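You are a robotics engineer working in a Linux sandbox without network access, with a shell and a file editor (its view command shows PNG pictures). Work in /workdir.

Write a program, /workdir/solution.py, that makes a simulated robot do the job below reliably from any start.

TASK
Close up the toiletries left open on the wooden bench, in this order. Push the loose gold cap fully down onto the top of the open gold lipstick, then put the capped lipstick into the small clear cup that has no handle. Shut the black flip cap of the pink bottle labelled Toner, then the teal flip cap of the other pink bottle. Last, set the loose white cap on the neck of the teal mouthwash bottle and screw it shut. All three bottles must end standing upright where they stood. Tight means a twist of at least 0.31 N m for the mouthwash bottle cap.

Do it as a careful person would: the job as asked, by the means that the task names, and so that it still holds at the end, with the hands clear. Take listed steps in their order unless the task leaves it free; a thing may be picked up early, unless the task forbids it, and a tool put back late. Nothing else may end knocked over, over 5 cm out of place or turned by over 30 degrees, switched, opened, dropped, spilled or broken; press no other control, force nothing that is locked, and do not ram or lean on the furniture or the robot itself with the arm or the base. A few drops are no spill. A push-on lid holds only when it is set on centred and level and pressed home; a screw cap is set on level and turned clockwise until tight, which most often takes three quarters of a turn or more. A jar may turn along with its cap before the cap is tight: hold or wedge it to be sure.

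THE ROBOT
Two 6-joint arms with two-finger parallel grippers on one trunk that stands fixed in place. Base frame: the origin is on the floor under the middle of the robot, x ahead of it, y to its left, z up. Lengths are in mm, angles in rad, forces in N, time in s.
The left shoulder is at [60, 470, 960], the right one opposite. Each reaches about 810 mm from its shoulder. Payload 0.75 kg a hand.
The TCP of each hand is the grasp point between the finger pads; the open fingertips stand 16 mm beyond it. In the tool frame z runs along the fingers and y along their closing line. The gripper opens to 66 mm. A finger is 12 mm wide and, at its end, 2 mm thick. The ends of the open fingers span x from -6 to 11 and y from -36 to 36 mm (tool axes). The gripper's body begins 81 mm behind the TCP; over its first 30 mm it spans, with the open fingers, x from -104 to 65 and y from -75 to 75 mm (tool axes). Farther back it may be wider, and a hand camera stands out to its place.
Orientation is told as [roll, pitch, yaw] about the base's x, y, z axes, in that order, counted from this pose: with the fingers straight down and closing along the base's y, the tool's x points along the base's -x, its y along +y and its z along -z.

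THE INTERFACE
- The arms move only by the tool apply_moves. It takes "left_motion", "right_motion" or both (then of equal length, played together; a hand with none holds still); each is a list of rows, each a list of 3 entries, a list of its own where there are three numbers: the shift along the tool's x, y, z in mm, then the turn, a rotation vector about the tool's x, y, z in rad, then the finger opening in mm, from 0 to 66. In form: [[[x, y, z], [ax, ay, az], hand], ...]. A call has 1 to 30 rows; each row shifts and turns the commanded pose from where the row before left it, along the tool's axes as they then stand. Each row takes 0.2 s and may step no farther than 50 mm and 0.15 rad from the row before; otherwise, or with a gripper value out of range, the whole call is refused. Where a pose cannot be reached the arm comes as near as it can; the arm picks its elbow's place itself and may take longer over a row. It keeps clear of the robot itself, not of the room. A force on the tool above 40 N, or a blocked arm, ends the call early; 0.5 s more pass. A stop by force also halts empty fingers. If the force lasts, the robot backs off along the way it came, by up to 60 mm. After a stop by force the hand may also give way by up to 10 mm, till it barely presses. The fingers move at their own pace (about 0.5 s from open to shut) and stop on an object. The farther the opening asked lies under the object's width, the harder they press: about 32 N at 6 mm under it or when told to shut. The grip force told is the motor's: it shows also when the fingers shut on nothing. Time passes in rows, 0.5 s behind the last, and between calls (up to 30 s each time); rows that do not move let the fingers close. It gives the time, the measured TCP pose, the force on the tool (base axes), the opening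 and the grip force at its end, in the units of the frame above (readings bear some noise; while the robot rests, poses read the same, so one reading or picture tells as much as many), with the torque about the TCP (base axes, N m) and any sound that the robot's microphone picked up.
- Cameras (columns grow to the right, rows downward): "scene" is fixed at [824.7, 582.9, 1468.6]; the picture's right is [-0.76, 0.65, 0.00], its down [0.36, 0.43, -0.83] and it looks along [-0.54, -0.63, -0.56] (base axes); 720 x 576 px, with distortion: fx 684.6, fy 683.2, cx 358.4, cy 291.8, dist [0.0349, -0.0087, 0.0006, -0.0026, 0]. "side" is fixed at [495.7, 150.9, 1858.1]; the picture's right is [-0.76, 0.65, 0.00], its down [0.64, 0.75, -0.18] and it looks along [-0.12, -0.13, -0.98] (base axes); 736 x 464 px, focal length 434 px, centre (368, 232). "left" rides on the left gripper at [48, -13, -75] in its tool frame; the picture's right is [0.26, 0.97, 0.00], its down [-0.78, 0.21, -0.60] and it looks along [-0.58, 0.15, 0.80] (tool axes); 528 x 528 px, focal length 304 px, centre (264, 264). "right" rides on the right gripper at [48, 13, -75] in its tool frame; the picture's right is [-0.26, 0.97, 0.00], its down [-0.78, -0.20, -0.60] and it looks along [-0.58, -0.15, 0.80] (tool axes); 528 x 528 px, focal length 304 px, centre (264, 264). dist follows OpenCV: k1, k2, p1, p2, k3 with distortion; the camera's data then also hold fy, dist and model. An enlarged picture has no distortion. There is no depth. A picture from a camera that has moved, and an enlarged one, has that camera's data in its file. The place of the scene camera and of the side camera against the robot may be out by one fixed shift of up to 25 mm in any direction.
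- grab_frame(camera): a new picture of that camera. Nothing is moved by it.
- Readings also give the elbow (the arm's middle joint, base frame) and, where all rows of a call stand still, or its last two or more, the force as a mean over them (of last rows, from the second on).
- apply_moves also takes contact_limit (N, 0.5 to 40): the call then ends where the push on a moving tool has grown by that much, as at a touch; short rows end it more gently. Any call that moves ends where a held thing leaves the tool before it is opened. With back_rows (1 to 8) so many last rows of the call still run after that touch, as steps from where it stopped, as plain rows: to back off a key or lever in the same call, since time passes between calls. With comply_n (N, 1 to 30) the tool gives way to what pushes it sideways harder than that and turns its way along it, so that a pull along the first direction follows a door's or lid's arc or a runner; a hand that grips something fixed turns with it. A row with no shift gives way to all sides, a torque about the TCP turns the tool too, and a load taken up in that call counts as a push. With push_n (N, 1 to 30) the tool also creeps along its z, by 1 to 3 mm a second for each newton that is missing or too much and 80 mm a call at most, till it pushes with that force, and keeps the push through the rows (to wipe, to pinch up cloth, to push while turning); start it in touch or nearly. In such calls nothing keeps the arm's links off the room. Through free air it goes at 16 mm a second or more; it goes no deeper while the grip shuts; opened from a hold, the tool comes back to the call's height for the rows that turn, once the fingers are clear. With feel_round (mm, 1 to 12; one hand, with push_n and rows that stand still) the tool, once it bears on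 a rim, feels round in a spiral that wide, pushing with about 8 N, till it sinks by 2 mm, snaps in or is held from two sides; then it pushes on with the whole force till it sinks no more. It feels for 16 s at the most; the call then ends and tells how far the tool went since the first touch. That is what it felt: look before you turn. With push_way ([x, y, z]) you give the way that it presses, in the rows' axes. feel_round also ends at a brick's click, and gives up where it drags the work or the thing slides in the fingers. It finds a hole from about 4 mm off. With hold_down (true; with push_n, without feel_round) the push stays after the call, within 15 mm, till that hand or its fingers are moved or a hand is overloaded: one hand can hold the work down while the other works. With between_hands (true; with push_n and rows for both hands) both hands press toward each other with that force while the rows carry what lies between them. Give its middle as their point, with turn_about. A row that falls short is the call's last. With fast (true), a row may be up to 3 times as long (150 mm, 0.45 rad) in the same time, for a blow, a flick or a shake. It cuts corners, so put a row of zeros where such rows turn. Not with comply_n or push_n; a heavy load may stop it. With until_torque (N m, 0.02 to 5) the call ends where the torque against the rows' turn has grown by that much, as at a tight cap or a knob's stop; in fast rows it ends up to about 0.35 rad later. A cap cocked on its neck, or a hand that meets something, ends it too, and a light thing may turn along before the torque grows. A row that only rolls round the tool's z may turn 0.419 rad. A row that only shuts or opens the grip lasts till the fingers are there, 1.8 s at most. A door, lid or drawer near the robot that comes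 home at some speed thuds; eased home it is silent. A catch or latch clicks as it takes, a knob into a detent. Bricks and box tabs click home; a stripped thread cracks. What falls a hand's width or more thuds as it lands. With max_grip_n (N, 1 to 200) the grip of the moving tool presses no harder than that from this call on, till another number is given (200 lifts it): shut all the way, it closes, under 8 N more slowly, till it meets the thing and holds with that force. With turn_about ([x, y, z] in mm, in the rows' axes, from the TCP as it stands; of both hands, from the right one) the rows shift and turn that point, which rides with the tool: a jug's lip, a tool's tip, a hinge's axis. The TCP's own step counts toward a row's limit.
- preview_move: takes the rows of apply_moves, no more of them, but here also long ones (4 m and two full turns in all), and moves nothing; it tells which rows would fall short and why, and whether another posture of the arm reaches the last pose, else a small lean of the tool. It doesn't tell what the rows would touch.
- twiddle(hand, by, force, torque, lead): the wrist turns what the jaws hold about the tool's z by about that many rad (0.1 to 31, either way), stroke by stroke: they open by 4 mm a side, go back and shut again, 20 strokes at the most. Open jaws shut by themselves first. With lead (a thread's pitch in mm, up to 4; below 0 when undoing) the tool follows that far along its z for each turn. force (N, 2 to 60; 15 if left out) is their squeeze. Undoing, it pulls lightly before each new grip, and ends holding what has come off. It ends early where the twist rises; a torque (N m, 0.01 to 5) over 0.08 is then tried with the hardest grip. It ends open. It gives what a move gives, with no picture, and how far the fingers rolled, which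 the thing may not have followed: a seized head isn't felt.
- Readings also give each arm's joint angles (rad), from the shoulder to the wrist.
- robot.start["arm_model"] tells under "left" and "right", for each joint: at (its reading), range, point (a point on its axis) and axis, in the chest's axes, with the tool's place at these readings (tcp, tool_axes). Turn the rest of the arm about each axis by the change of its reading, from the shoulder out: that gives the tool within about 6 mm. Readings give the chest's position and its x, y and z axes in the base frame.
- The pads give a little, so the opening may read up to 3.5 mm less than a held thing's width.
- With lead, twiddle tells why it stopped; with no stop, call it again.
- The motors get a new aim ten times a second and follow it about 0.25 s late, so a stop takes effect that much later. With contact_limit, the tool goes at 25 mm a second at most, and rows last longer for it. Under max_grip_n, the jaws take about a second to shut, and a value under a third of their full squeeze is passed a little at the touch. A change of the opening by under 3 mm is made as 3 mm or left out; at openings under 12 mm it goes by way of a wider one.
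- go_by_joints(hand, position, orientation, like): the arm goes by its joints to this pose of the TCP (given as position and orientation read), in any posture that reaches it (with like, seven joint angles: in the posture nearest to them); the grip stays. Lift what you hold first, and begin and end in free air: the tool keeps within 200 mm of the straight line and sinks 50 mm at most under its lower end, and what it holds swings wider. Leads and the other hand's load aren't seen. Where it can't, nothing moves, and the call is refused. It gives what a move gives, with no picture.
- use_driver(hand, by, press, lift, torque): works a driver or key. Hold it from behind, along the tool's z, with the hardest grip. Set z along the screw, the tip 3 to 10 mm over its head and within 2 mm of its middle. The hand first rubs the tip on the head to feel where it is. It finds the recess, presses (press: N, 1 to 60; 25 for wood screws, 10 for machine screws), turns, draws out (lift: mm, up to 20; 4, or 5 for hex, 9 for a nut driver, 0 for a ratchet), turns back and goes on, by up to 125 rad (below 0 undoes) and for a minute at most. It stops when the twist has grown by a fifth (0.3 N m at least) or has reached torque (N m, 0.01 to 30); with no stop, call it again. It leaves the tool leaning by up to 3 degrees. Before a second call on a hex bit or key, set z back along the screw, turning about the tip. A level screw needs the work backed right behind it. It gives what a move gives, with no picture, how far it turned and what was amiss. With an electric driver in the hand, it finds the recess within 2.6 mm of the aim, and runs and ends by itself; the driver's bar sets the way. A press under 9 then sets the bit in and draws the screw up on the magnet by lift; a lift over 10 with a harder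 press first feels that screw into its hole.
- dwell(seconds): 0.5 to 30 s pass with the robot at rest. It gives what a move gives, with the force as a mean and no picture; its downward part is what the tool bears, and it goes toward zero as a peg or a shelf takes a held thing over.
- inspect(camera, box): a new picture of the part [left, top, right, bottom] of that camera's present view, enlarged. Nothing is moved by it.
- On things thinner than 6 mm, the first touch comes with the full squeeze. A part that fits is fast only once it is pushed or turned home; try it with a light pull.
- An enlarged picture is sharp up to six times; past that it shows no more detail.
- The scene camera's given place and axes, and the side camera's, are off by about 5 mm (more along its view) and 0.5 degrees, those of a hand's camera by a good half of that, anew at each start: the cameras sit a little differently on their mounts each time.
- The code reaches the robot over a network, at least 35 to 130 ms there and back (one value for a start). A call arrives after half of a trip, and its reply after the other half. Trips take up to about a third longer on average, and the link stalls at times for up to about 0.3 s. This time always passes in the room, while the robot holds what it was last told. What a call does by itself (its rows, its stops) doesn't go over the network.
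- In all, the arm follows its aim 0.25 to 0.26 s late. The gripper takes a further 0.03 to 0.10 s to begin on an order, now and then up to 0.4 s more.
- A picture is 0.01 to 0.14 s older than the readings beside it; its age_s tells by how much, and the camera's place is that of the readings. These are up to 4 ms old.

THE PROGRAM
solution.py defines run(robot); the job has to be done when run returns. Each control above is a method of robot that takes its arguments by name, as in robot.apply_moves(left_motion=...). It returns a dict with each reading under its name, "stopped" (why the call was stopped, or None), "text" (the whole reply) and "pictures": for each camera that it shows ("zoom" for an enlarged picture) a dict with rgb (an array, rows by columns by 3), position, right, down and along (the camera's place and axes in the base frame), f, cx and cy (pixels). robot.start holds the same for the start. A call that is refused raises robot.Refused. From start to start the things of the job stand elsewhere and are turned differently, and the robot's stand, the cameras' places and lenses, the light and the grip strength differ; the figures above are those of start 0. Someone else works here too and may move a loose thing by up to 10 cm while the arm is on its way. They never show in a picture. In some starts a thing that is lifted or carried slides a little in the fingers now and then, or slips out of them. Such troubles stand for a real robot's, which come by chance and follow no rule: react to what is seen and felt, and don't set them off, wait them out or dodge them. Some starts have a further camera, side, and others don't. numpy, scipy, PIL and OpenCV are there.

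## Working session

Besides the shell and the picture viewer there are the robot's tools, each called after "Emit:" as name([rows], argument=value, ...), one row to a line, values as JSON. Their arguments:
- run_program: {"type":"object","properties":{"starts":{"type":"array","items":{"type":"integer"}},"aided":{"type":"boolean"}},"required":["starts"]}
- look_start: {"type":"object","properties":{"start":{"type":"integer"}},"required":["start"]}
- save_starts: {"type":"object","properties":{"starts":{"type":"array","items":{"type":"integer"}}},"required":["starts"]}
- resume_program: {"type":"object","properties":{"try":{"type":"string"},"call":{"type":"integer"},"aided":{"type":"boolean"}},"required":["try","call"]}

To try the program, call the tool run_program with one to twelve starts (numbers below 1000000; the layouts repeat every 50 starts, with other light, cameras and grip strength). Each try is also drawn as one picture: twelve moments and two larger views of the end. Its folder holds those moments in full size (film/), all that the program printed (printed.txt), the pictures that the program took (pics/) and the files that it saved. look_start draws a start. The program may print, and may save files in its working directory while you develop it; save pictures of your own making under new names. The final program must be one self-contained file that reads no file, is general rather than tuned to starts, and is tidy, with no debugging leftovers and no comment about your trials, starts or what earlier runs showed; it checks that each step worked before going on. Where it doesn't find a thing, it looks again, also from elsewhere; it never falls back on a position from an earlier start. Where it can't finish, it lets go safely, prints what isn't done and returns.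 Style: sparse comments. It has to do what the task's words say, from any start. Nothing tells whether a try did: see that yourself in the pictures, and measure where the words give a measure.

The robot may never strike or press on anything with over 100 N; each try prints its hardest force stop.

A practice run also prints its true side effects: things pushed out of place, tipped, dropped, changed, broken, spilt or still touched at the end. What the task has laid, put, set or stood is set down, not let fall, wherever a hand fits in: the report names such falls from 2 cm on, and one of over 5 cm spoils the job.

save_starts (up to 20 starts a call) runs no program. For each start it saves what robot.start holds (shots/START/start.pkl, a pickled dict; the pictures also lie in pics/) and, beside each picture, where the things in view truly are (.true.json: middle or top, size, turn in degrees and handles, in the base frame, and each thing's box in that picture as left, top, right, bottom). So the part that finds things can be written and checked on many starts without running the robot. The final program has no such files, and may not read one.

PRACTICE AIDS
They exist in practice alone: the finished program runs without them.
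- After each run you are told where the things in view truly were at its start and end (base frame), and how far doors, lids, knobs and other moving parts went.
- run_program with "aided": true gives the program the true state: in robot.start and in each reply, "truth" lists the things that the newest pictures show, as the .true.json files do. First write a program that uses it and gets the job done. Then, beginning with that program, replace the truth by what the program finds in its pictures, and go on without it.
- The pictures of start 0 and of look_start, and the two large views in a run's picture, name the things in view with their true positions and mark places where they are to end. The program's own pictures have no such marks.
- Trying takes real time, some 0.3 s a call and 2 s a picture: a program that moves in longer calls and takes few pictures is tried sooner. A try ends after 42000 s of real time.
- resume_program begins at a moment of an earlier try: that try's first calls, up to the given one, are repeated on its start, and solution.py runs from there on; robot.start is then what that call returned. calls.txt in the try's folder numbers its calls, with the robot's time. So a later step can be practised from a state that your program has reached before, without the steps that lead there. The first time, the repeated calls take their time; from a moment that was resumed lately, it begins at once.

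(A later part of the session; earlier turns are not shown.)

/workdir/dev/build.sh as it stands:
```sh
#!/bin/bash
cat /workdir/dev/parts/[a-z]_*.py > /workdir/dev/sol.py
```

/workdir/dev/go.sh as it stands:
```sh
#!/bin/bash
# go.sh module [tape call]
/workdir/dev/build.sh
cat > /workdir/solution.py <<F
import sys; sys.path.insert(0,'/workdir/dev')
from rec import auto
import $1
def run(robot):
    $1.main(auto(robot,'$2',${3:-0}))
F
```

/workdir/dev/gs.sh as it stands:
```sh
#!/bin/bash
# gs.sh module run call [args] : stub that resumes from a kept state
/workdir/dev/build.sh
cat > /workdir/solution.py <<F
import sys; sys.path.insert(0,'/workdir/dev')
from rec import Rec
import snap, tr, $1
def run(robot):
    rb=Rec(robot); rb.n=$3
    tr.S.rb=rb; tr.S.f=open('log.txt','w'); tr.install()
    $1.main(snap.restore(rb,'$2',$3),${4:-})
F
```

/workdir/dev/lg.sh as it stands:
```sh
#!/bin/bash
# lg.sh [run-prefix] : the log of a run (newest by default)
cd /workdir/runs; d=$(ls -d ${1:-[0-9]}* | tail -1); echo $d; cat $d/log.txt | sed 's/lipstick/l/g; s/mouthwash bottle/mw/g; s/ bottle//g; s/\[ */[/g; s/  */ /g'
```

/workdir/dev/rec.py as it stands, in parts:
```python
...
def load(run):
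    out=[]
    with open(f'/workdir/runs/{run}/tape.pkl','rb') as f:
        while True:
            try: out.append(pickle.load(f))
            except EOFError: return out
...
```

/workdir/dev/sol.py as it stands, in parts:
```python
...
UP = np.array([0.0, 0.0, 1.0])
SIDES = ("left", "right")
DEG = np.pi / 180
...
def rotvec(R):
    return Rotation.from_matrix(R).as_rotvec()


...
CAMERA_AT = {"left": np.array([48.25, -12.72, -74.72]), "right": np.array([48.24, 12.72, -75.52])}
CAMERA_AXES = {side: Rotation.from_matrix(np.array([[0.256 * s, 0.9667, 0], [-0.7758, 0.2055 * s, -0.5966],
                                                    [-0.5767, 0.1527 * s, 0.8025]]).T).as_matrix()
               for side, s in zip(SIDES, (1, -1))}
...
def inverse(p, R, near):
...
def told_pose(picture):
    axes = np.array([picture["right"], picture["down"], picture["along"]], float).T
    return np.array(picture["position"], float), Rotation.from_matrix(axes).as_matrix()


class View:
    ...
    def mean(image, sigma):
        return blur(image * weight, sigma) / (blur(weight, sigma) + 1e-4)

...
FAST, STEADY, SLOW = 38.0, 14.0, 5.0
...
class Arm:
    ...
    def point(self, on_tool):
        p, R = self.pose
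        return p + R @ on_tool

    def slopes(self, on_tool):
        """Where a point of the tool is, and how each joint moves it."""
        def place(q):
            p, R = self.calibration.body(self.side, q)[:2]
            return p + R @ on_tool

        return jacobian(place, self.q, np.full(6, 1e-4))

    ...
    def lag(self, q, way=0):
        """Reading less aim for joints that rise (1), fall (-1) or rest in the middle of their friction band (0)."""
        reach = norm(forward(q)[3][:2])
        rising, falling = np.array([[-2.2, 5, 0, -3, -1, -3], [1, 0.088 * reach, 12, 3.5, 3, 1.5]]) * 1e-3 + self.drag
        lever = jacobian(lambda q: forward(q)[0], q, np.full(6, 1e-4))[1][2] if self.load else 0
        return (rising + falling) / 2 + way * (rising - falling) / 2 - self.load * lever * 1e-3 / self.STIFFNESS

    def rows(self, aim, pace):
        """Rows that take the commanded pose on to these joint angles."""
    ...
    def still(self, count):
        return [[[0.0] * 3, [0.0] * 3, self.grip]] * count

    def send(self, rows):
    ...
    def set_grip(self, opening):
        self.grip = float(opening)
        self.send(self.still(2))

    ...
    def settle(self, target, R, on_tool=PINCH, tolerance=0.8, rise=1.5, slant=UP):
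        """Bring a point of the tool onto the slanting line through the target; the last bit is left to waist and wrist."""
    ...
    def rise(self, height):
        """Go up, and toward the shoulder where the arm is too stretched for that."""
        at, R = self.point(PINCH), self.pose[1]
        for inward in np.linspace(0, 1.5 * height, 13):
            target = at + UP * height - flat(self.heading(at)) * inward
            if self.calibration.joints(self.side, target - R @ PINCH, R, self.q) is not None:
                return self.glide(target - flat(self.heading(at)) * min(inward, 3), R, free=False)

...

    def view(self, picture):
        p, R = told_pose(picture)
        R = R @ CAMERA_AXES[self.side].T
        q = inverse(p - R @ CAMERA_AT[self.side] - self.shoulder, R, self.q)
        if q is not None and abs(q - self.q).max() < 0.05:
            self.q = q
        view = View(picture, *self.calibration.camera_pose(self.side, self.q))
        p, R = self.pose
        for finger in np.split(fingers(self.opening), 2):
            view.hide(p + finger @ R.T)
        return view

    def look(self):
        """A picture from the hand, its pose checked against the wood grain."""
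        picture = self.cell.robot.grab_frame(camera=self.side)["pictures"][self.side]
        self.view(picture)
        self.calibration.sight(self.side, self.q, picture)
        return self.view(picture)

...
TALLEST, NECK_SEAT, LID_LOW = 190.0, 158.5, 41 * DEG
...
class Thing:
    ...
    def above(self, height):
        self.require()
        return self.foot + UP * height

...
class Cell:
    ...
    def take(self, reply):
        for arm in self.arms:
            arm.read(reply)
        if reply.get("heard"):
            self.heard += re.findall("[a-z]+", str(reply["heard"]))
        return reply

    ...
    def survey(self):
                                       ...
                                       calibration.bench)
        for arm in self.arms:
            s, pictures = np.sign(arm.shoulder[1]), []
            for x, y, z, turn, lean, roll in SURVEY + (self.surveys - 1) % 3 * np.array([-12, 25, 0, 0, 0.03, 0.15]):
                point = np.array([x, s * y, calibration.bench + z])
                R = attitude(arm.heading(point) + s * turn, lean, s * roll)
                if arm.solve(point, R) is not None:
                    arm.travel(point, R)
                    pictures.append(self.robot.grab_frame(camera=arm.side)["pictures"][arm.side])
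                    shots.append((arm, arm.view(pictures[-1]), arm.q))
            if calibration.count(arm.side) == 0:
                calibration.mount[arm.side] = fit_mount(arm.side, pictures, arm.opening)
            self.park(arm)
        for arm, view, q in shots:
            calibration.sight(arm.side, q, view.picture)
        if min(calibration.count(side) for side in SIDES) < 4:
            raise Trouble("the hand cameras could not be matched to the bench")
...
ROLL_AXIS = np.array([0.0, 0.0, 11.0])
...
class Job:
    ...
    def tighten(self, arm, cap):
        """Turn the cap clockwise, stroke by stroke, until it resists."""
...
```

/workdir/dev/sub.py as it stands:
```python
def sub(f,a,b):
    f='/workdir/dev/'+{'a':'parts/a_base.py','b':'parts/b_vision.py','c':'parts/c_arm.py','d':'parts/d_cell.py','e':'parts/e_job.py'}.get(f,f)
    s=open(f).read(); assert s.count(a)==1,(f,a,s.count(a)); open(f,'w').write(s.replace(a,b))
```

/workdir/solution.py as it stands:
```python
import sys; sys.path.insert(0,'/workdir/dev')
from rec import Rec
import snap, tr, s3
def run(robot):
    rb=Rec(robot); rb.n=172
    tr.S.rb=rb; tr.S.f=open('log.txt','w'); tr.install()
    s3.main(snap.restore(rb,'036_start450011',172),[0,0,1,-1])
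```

```bash
cd /workdir/dev; cat > cam1.py <<'E'
import pickle,glob,sys,numpy as np
from sol import *
from rec import load
np.set_printoptions(precision=2,suppress=True,linewidth=200)
for d in sorted(sum((glob.glob(f'/workdir/runs/{p}*') for p in sys.argv[1:]),[])):
    T=load(d.split('/')[-1]); D={s:[] for s in SIDES}; last=T[0][2]
    for n,(nm,kw,r) in enumerate(T):
        if 'left_position' in r: last=r
        if nm in('grab_frame','inspect') and kw['camera'] in SIDES:
            side=kw['camera']; s=last
            R=Rotation.from_euler("xyz", s[side+"_orientation"]).as_matrix()*[-1,1,-1]
            p,C=told_pose(r['pictures'][side if nm=='grab_frame' else 'zoom'])
            D[side].append(np.r_[(p-s[side+'_position'])@R-CAMERA_AT[side], rotvec(CAMERA_AXES[side].T@R.T@C)/DEG,n,nm=='inspect'])
    for side in SIDES:
        a=np.array(D[side]); print(d[-12:],side,len(a),a[:,:6].mean(0),a[:,:6].std(0))
        if len(sys.argv)==2 and '_' in sys.argv[1] and side=='right': print(a[::2])
E
python3 cam1.py 036; python3 cam1.py 036_start450011 | head -60; python3 - <<'E'
import sys; sys.path.insert(0,'/workdir/dev')
from rec import load
T=load('036_start450011')
for n in (178,179,180):
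    r=T[n][2]; print(T[n][0],{k:v for k,v in r.items() if k not in('pictures','truth')},{k:{a:b for a,b in v.items() if a!='rgb'} for k,v in r['pictures'].items()})
E
```

```text
6_start12309 left 22 [-0.17 -0.24  0.07 -0.   -0.06 -0.04] [0.2  0.22 0.24 0.05 0.06 0.05]
6_start12309 right 37 [-0.52  0.07  0.12  0.05 -0.05  0.01] [0.37 0.24 0.3  0.08 0.05 0.03]
6_start20265 left 20 [ 0.19 -0.32  0.25 -0.05  0.08 -0.12] [0.15 0.19 0.22 0.07 0.06 0.05]
6_start20265 right 35 [-0.5   0.13  0.18 -0.03  0.12 -0.07] [0.34 0.16 0.41 0.07 0.06 0.06]
_start333312 left 22 [ 0.04 -0.03 -0.18 -0.02 -0.    0.02] [0.21 0.19 0.26 0.06 0.04 0.05]
_start333312 right 31 [-0.33 -0.04  0.14 -0.04  0.    0.01] [0.33 0.21 0.51 0.06 0.04 0.03]
_start450011 left 20 [-0.22 -0.16  0.05  0.06 -0.02  0.08] [0.23 0.27 0.2  0.11 0.05 0.05]
_start450011 right 59 [-1.35 -0.04  1.21  0.03 -0.05  0.15] [0.34 0.18 0.28 0.07 0.07 0.04]
36_start5563 left 28 [-0.23  0.2  -0.03  0.04  0.03  0.01] [0.17 0.25 0.17 0.05 0.06 0.05]
36_start5563 right 25 [-0.15  0.1  -0.24  0.    0.04  0.02] [0.21 0.16 0.24 0.05 0.06 0.04]
6_start77710 left 28 [-0.09  0.15 -0.06 -0.06 -0.03  0.01] [0.16 0.18 0.14 0.05 0.04 0.04]
6_start77710 right 25 [-0.29  0.09 -0.17 -0.03 -0.02  0.  ] [0.26 0.2  0.19 0.04 0.03 0.03]
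36_start8007 left 28 [ 0.06 -0.01 -0.21  0.03 -0.01 -0.05] [0.24 0.17 0.17 0.05 0.04 0.03]
36_start8007 right 25 [-0.13 -0.15  0.04  0.03  0.04 -0.02] [0.27 0.22 0.18 0.07 0.06 0.04]
6_start91208 left 22 [-0.01 -0.29  0.06 -0.02 -0.1   0.06] [0.31 0.19 0.33 0.07 0.04 0.04]
6_start91208 right 31 [-0.46  0.09  0.05 -0.1  -0.06  0.02] [0.43 0.21 0.4  0.11 0.05 0.08]
_start450011 left 20 [-0.22 -0.16  0.05  0.06 -0.02  0.08] [0.23 0.27 0.2  0.11 0.05 0.05]
_start450011 right 59 [-1.35 -0.04  1.21  0.03 -0.05  0.15] [0.34 0.18 0.28 0.07 0.07 0.04]
[[ -0.86  -0.09   0.93   0.06   0.13   0.19  34.     0.  ]
 [ -0.7   -0.14   1.     0.04   0.01   0.16  38.     0.  ]
 [ -0.5    0.28   1.25   0.07  -0.22   0.06  42.     0.  ]
 [ -1.17  -0.34   1.2   -0.04  -0.02   0.09  47.     0.  ]
 [ -2.03  -0.17   1.5   -0.19  -0.07   0.09  98.     1.  ]
 [ -1.26  -0.15   1.41  -0.05  -0.06   0.18 111.     1.  ]
 [ -1.49   0.1    1.49  -0.08  -0.19   0.16 122.     1.  ]
 [ -1.05   0.21   1.07   0.09  -0.01   0.14 127.     1.  ]
 [ -1.24  -0.01   0.7    0.09  -0.09   0.17 140.     1.  ]
 [ -1.08   0.13   0.77   0.08   0.05   0.11 153.     1.  ]
 [ -2.11  -0.15   1.06  -0.01  -0.05   0.21 158.     1.  ]
 [ -1.21   0.16   1.4    0.08  -0.     0.17 161.     1.  ]
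 [ -2.28  -0.37   0.46  -0.08  -0.04   0.22 172.     1.  ]
 [ -1.19  -0.22   1.36   0.04  -0.02   0.16 180.     1.  ]
 [ -1.39   0.06   0.92   0.03  -0.06   0.19 196.     1.  ]
 [ -1.33  -0.24   1.43   0.07  -0.02   0.11 205.     1.  ]
 [ -1.45   0.09   0.81   0.01   0.05   0.18 216.     1.  ]
 [ -1.05   0.13   1.27   0.04  -0.05   0.16 226.     1.  ]
 [ -1.36  -0.24   1.35   0.09  -0.02   0.18 236.     1.  ]
 [ -1.32   0.07   1.21   0.07  -0.05   0.18 244.     1.  ]
 [ -1.74  -0.28   1.24   0.1   -0.02   0.12 252.     1.  ]
 [ -1.44   0.12   1.13  -0.09  -0.09   0.16 265.     1.  ]
 [ -1.12   0.12   1.37  -0.05  -0.04   0.16 271.     1.  ]
 [ -0.8    0.17   1.45   0.01  -0.     0.19 285.     1.  ]
 [ -1.24  -0.14   1.28   0.02  -0.06   0.1  300.     1.  ]
 [ -1.5   -0.18   0.64   0.05  -0.03   0.13 308.     1.  ]
 [ -1.43  -0.03   1.     0.03  -0.02   0.21 330.     1.  ]
 [ -1.62  -0.13   1.16   0.04   0.03   0.17 348.     1.  ]
 [ -1.95   0.15   1.78   0.04  -0.08   0.14 355.     1.  ]
 [ -1.67   0.     1.88   0.05  -0.29   0.06 440.     1.  ]]
apply_moves {'stopped': None, 'text': "time_s: 365.9\nleft_position: [311.8, 467.7, 1154.2]\nleft_orientation: [-0.026, -0.257, -0.003]\nleft_contact_force: [0.1, 0.5, 0.6]\nleft_moment: [-0.03, 0.01, -0.01]\nleft_opening: 26.9\nleft_grip_force: 0.1\nleft_joint angles: [-0.014, -0.473, 0.0, 1.728, 0.031, 1.632, -0.016]\nleft_elbow: [-24.1, 469.1, 1254.2]\nright_position: [438.6, 10.9, 1059.7]\nright_orientation: [-0.004, -0.565, 0.866]\nright_contact_force: [10.5, 13.9, 6.5]\nright_moment: [-0.3, 0.17, -0.03]\nright_opening: 28.1\nright_grip_force: 32.7\nright_joint angles: [0.913, 0.555, 0.0, 0.866, -0.031, 1.157, 0.052]\nright_elbow: [188.1, -304.8, 1183.1]\nright joints allow a turn about the tool's z of: [2.967, -2.967]\nchest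 position: [0.1, 0.1, 959.8]\nchest axes: [[1.0, 0.0, 0.0], [0.0, 1.0, 0.0], [0.0, 0.0, 1.0]]", 'time_s': 365.9, 'left_position': [311.8, 467.7, 1154.2], 'left_orientation': [-0.026, -0.257, -0.003], 'left_contact_force': [0.1, 0.5, 0.6], 'left_moment': [-0.03, 0.01, -0.01], 'left_opening': 26.9, 'left_grip_force': 0.1, 'left_joint angles': [-0.014, -0.473, 0.0, 1.728, 0.031, 1.632, -0.016], 'left_elbow': [-24.1, 469.1, 1254.2], 'right_position': [438.6, 10.9, 1059.7], 'right_orientation': [-0.004, -0.565, 0.866], 'right_contact_force': [10.5, 13.9, 6.5], 'right_moment': [-0.3, 0.17, -0.03], 'right_opening': 28.1, 'right_grip_force': 32.7, 'right_joint angles': [0.913, 0.555, 0.0, 0.866, -0.031, 1.157, 0.052], 'right_elbow': [188.1, -304.8, 1183.1], "right joints allow a turn about the tool's z of": [2.967, -2.967], 'chest position': [0.1, 0.1, 959.8], 'chest axes': [[1.0, 0.0, 0.0], [0.0, 1.0, 0.0], [0.0, 0.0, 1.0]]} {}
grab_frame {'stopped': None, 'text': 'taken', 'taken': ''} {'right': {'position': array([ 377.4,  -41.2, 1097.2]), 'right': array([-0.5937,  0.7931,  0.1363]), 'down': array([0.374 , 0.1219, 0.9194]), 'along': array([ 0.7125,  0.5968, -0.369 ]), 'f': 303.6, 'cx': 264.0, 'cy': 264.0, 'age_s': 0.054}}
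inspect {'stopped': None, 'text': '1.31 times; it has an f, cx and cy of its own', '1.31 times; it has an f, cx and cy of its own': ''} {'zoom': {'position': array([ 377.4,  -41.3, 1097.1]), 'right': array([-0.5936,  0.7931,  0.1363]), 'down': array([0.3742, 0.122 , 0.9193]), 'along': array([ 0.7124,  0.5967, -0.3693]), 'f': 397.8, 'cx': 306.6, 'cy': 345.9, 'age_s': 0.044}}
```

```bash
cd /workdir/dev; python3 - <<'E'
from sub import sub
sub('c','''    def view(self, picture):
        p, R = told_pose(picture)
        R = R @ CAMERA_AXES[self.side].T
        q = inverse(p - R @ CAMERA_AT[self.side] - self.shoulder, R, self.q)
        if q is not None and abs(q - self.q).max() < 0.05:
            self.q = q
        view =''','''    def shoot(self):
        self.cell.take(self.cell.robot.dwell(seconds=0.5))
        return self.cell.robot.grab_frame(camera=self.side)["pictures"][self.side]

    def view(self, picture):
        view =''')
sub('c','''        picture = self.cell.robot.grab_frame(camera=self.side)["pictures"][self.side]
        self.view(picture)
''','''        picture = self.shoot()
''')
sub('d','''pictures.append(self.robot.grab_frame(camera=arm.side)["pictures"][arm.side])''','pictures.append(arm.shoot())')
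E
./lg.sh 036_start12309 | awk '/carry DONE/{n++} n>=1' | cut -c1-200 | awk 'NR<14 || !/\] roll/ || NR%4==0' | head -90
```

```text
[259 493] carry DONE ========== T: mw b [433 -129 934]
[262 501] travel r to [436. -124. 194.1] miss [0.1 -0.1 0.8] ang 0.2 
[264 501] locate mw cap [436.4 -123.8] moved [0.4 0.2] err [4.4 4.2 0.4] fit 0.94 seen True 
[265 506] glide r to [436.4 -123.8 167.5] miss [0.2 0.2 0.6] ang 0.1 
[266 507] settle r to [436.4 -123.8 164.5] miss [0.3 0.1 -0.7] ang 0.1 
[268 509] roll q5 -2.40 Mz 0.01 other -0.03 op 28.2 [436.6 -123.6 1015. ] 
[269 510] roll q5 -2.26 Mz 0.07 other -0.06 op 28.2 [436.8 -123.8 1015.1] 
[270 511] roll q5 -2.12 Mz 0.03 other 0.01 op 28.2 [436.7 -123.6 1015.1] 
[271 512] roll q5 -1.98 Mz -0.02 other 0.01 op 28.2 [436.7 -123.5 1015.3] 
[272 513] roll q5 -1.84 Mz 0.06 other 0.0 op 28.2 [436.7 -123.5 1015.4] 
[273 514] roll q5 -1.70 Mz 0.06 other -0.03 op 28.2 [436.7 -123.4 1015.5] 
[274 515] roll q5 -1.56 Mz 0.06 other 0.0 op 28.2 [437. -123.7 1016. ] 
[275 516] roll q5 -1.42 Mz 0.08 other -0.01 op 28.2 [437. -123.6 1016.2] 
[278 519] roll q5 -1.00 Mz 0.01 other 0.03 op 28.2 [436.4 -123.7 1017.2] 
[282 523] roll q5 -0.44 Mz 0.03 other 0.04 op 28.2 [436.3 -123.6 1017. ] 
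[286 527] roll q5 0.12 Mz 0.03 other 0.01 op 28.2 [437.1 -123.8 1017.6] 
[290 531] roll q5 0.68 Mz -0.02 other 0.03 op 27.8 [436.6 -123.3 1017.7] 
[294 535] roll q5 1.24 Mz 0.06 other 0.03 op 27.8 [437.1 -123.8 1018.3] 
[298 539] roll q5 1.80 Mz 0.04 other 0.06 op 27.8 [437.1 -123.6 1018.6] 
[302 543] roll q5 2.36 Mz 0.03 other 0.05 op 27.8 [437. -123. 1018.7] 
[306 548] release op 44.8 T: mw b cap [432 -128 1017]
[308 556] roll q5 -2.36 Mz 0.0 other 0.01 op 44.8 [437.9 -123. 1021.3] 
[318 575] settle r to [436.4 -123.8 162.5] miss [0.9 -0.7 -1.8] ang 0.2 
[322 579] roll q5 -2.13 Mz 0.03 other -0.1 op 28.2 [437.6 -123.8 1012.9] 
[326 583] roll q5 -1.56 Mz 0.05 other 0.02 op 28.2 [437.6 -123.9 1013. ] 
[330 586] roll q5 -1.00 Mz 0.02 other -0.04 op 28.2 [437.5 -123.8 1013.4] 
[334 590] roll q5 -0.44 Mz 0.04 other -0.04 op 28.2 [437.5 -123.8 1013.8] 
[338 594] roll q5 0.11 Mz 0.02 other 0.02 op 28.2 [437.3 -123.8 1013.8] 
[342 598] roll q5 0.68 Mz 0.01 other -0.02 op 28.2 [436.6 -123.5 1013.1] 
[346 602] roll q5 1.24 Mz 0.05 other 0.05 op 28.2 [436.5 -123.3 1013.4] 
[350 606] roll q5 1.80 Mz 0.04 other 0.03 op 28.2 [436.8 -123. 1013.8] 
[354 610] roll q5 2.35 Mz 0.1 other -0.08 op 28.2 [436.6 -123.3 1012.3] 
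[358 614] release op 45.1 
[360 622] roll q5 -2.36 Mz -0.02 other -0.01 op 45.1 [437.8 -122.7 1014.1] T: mw b cap [432 -129 1016]
[370 641] settle r to [436.4 -123.8 162.5] miss [-1.2 -0.4 -0.4] ang 0.3 
[374 645] roll q5 -2.13 Mz 0.04 other -0.02 op 28.2 [435.5 -124.1 1014.8] 
[378 649] roll q5 -1.57 Mz 0.07 other 0.02 op 28.2 [435.5 -124. 1015. ] 
[382 652] roll q5 -1.01 Mz 0.08 other 0.01 op 28.2 [435.6 -124. 1014.8] 
[386 656] roll q5 -0.44 Mz 0.07 other 0.03 op 28.2 [435.8 -124.1 1014.7] 
[390 660] roll q5 0.11 Mz 0.1 other -0.06 op 28.2 [435.9 -124.1 1014.1] 
[394 664] roll q5 0.68 Mz 0.06 other -0.08 op 28.2 [436.2 -124.4 1014.1] 
[398 668] roll q5 1.23 Mz 0.04 other -0.09 op 27.8 [436.4 -124.8 1014.3] 
[402 672] roll q5 1.59 Mz 0.38 other -0.35 op 28.2 [436.5 -124.8 1014.3] 
[406 676] release op 44.8 
[406 676] tighten DONE ========== 
[407 678] rise 30 op 44.8 T: mw b cap [432 -129 1016]
[408 682] travel r to [310.1 -469.9 290. ] miss [-0.7 2.3 -2. ] ang 0.3 T: mw b [431 -129 935]
[409 684] glide l to [434.5 -123.5 10.8] miss [-0.3 0.1 -3.7] ang 0.2 T: mw b [432 -128 942]; mw b cap [432 -128 1021]
[410 686] glide l to [434.5 -123.5 10.8] miss [1.8 -0.3 0.1] ang 0.8 T: mw b [431 -130 945] t1; mw b cap [431 -130 1025] t1
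[411 687] glide l to [434.5 -123.5 10.8] miss [1.4 0.7 -0.2] ang 0.6 T: mw b cap [432 -128 1025]
[412 689] glide l to [434.5 -123.5 10.8] miss [1. -0.2 -0.4] ang 0.4 
[413 694] glide l to [476.7 -45.4 9.9] miss [2.7 0.5 -0.7] ang 0.7 T: mw b [476 -52 944] t1; mw b cap [475 -51 1023] t1
[415 697] settle l to [476.7 -45.4 6.9] miss [1. -0.2 0.9] ang 0.2 T: mw b [475 -51 942]
[416 699] glide l to [476.7 -45.4 -0.1] miss [1.2 -0.3 3.3] ang 0.6 T: mw b [475 -51 938] t1; mw b cap [474 -50 1017] t1
[417 700] carry DONE ========== T: mw b [474 -51 936]
[419 702] release op 65.6 T: mw b [473 -51 934]; mw b cap [473 -51 1014]
[420 707] glide l to [477. -45.8 88.7] miss [-3.1 -0.8 -9.1] ang 1.1 
[422 707] locate mw [478.7 -48. ] moved [3.2 -2.7] err [5.7 3. 0.9] fit 0.55 seen False 
[422 707] screw_mouthwash DONE ========== 
[424 710] release op 65.6 
[427 718] travel l to [310.1 470.1 290. ] miss [-2.6 -0.2 0.9] ang 0.7 T: bangle [670 410 853]
[429 720] release op 57.0 
[429 720] let_go DONE ========== 
[429 720] END 
```

```bash
cd /workdir/dev; cat parts_v5/[a-z]_*.py > sol.py; python3 snap.py 036_start12309 259; python3 - <<'E'
from sub import sub
sub('c','''            lead = -force * J[2] * 1e-3 / self.STIFFNESS
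            try:
                self.send(self.rows(start + bias + lead - self.lag(start, np.clip(lead * 300, -1, 1)), STEADY)
                          + self.still(force < 18))
''','''            try:
                self.bear_down(on_tool, force, start + bias)
''')
sub('c','''    def press(self, on_tool''','''    def bear_down(self, on_tool, force, q):
        """Aim so far beyond these joint readings that a point of the tool pushes down with this force."""
        lead = -force * self.slopes(on_tool)[1][2] * 1e-3 / self.STIFFNESS
        self.send(self.rows(q + lead - self.lag(q, np.clip(lead * 300, -1, 1)), STEADY) + self.still(force < 18))

    def press(self, on_tool''')
sub('e','''        for stroke in range(4):
            arm.settle(cap.above(6 - min(stroke, 1) * 2), R, ROLL_AXIS, tolerance=0.5)
            arm.set_grip(0)
''','''        for _ in range(4):
            arm.settle(cap.above(5.5), R, ROLL_AXIS, tolerance=0.5, rise=2.2)
            arm.set_grip(0)
            arm.bear_down(ROLL_AXIS, 2, arm.q)
''')
E
cat > s4.py <<'E'
from tr import *
def main(job,*a):
    cell=job.cell; holder,turner=cell.arms
    job.white_cap.foot=holder.point(job.mouthwash.at)+UP*NECK_SEAT
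    job.tighten(turner,job.white_cap); turner.rise(30)
E
./gs.sh s4 036_start12309 259
```

```text
(no output)
```

Emit:
resume_program(try="036_start12309", call=259, aided=true)

```text
start 12309: the program ran to its end; ended at 548 s after 48 calls; force stops 0; side effects: mouthwash is still touched; picture: runs/038_start12309/film.png
truly, at the start (base frame, mm): lipstick middle [444.0, 74.0, 884.0], turned -89.0 degrees; rinsing cup middle [502.0, 292.0, 898.0], turned -2.0 degrees; toner bottle lid middle [613.0, -70.0, 1009.0], turned to 100.0 degrees (shut 0.0, open 150.0); cleanser bottle lid middle [546.0, -300.0, 1016.0], turned to 100.0 degrees (shut 0.0, open 150.0); mouthwash bottle middle [476.0, -50.0, 934.0], turned -67.0 degrees; mouthwash bottle cap middle [430.0, -290.0, 858.0], turned 90.0 degrees; bangle middle [670.0, 410.0, 853.0], turned 90.0 degrees; press-on nail stand middle [680.0, 550.0, 861.0], turned -90.0 degrees; toner bottle middle [590.0, -70.0, 921.0], turned -90.0 degrees; bangle middle [670.0, 335.0, 853.0], turned 90.0 degrees; cleanser bottle middle [570.0, -300.0, 924.0], turned 90.0 degrees; lipstick cap middle [470.0, 120.0, 873.0], turned 90.0 degrees; press-on nail stand middle [680.0, 680.0, 861.0], turned -90.0 degrees
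truly, at the end (base frame, mm): lipstick middle [504.0, 290.0, 889.0], turned -65.0 degrees; rinsing cup middle [502.0, 292.0, 898.0], turned -2.0 degrees; toner bottle lid middle [589.0, -70.0, 995.0], turned to -0.0 degrees (shut 0.0, open 150.0); cleanser bottle lid middle [571.0, -300.0, 1002.0], turned to -0.0 degrees (shut 0.0, open 150.0); mouthwash bottle middle [432.0, -128.0, 934.0], turned -73.0 degrees; mouthwash bottle cap middle [432.0, -128.0, 1014.0], turned -154.0 degrees; toner bottle middle [590.0, -70.0, 921.0], turned -90.0 degrees; cleanser bottle middle [570.0, -300.0, 925.0], turned 90.0 degrees; nail buffer middle [660.0, -210.0, 861.0], turned 82.0 degrees; bath thermometer middle [635.0, -10.0, 857.0], turned -90.0 degrees; bath thermometer power button middle [635.0, 72.0, 865.0], slid to -0.0 (shut 0.0, open 2.0); comb middle [740.0, -230.0, 852.0], turned 93.0 degrees; blusher brush middle [650.0, -440.0, 863.0], turned 95.0 degrees; wax pot middle [690.0, 205.0, 890.0], turned -180.0 degrees; foundation brush middle [710.0, -440.0, 860.0], turned 95.0 degrees; lipstick cap middle [504.0, 290.0, 906.0], turned 142.0 degrees
truly, parts that move: toner bottle lid turns from 0 (shut) to 150 (open) degrees: 100 at the start, -0 to 100 on the way, -0 at the end; cleanser bottle lid turns from 0 (shut) to 150 (open) degrees: 100 at the start, -0 to 100 on the way, -0 at the end; bath thermometer power button slides from 0 (shut) to 2 (open) mm: -0 at the start, -0 to -0 on the way, -0 at the end; wax heater dial turns from 0 (shut) to 140 (open) degrees: 0 at the start, 0 to 0 on the way, 0 at the end; label printer print button slides from 0 (shut) to 2 (open) mm: -0 at the start, -0 to -0 on the way, -0 at the end; steriliser box start button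 slides from 0 (shut) to 2 (open) mm: -0 at the start, -0 to -0 on the way, -0 at the end; ultrasonic cleaner start button slides from 0 (shut) to 2 (open) mm: -0 at the start, -0 to -0 on the way, -0 at the end; brush washer power button slides from 0 (shut) to 2 (open) mm: -0 at the start, -0 to -0 on the way, -0 at the end
```

```bash
cd /workdir/dev; ./lg.sh | cut -c1-160 | awk 'NR<10 || !/\] roll/ || NR%3==0'
```

```text
038_start12309
[262 501] travel r to [436.2 -124. 194. ] miss [0.3 -0.8 1.3] ang 0.4 
[265 502] locate mw cap [436.5 -123.8] moved [0.3 0.2] err [4.5 4.2 0.3] fit 0.94 seen True 
[266 507] glide r to [436.5 -123.8 167.5] miss [0.2 -0. 0.6] ang 0.2 
[267 508] settle r to [436.5 -123.8 164. ] miss [-0.3 0.2 0.1] ang 0.2 
[270 512] roll q5 -2.40 Mz 0.05 other -0.03 op 27.8 [436.2 -123.7 1014.9] 
[271 512] roll q5 -2.26 Mz 0.02 other 0.03 op 27.8 [436.2 -123.7 1014.9] 
[272 513] roll q5 -2.12 Mz 0.03 other -0.04 op 27.8 [436.2 -123.5 1014.8] 
[273 514] roll q5 -1.98 Mz 0.07 other -0.01 op 27.8 [436.2 -123.5 1014.7] 
[276 517] roll q5 -1.56 Mz 0.07 other -0.04 op 27.8 [436.3 -123.4 1014.4] 
[279 520] roll q5 -1.14 Mz 0.13 other -0.04 op 27.8 [436.4 -123.2 1014.2] 
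[282 523] roll q5 -0.72 Mz 0.08 other -0.06 op 27.8 [436.5 -123.2 1013.9] 
[285 526] roll q5 -0.30 Mz 0.06 other -0.07 op 27.8 [436.5 -123.4 1013.5] 
[288 529] roll q5 0.12 Mz 0.09 other -0.06 op 27.8 [436.7 -123.3 1013.3] 
[291 532] roll q5 0.54 Mz 0.04 other 0.04 op 27.8 [436.5 -123.5 1013.1] 
[294 535] roll q5 0.96 Mz 0.08 other -0.02 op 27.8 [436.6 -123.4 1013. ] 
[297 538] roll q5 1.38 Mz 0.13 other -0.04 op 27.8 [436.7 -123.4 1012.7] 
[300 540] roll q5 1.79 Mz 0.25 other -0.16 op 27.8 [436.9 -123.3 1012.3] 
[303 543] roll q5 1.93 Mz 0.4 other -0.33 op 27.8 [436.8 -123.4 1012.1] 
[306 546] release op 44.8 
[306 546] tighten DONE ========== 
[307 548] rise 30 op 44.8 
```

```bash
cd /workdir/dev; ./go.sh tr; cp -r parts parts_v6
```

```text
(no output)
```

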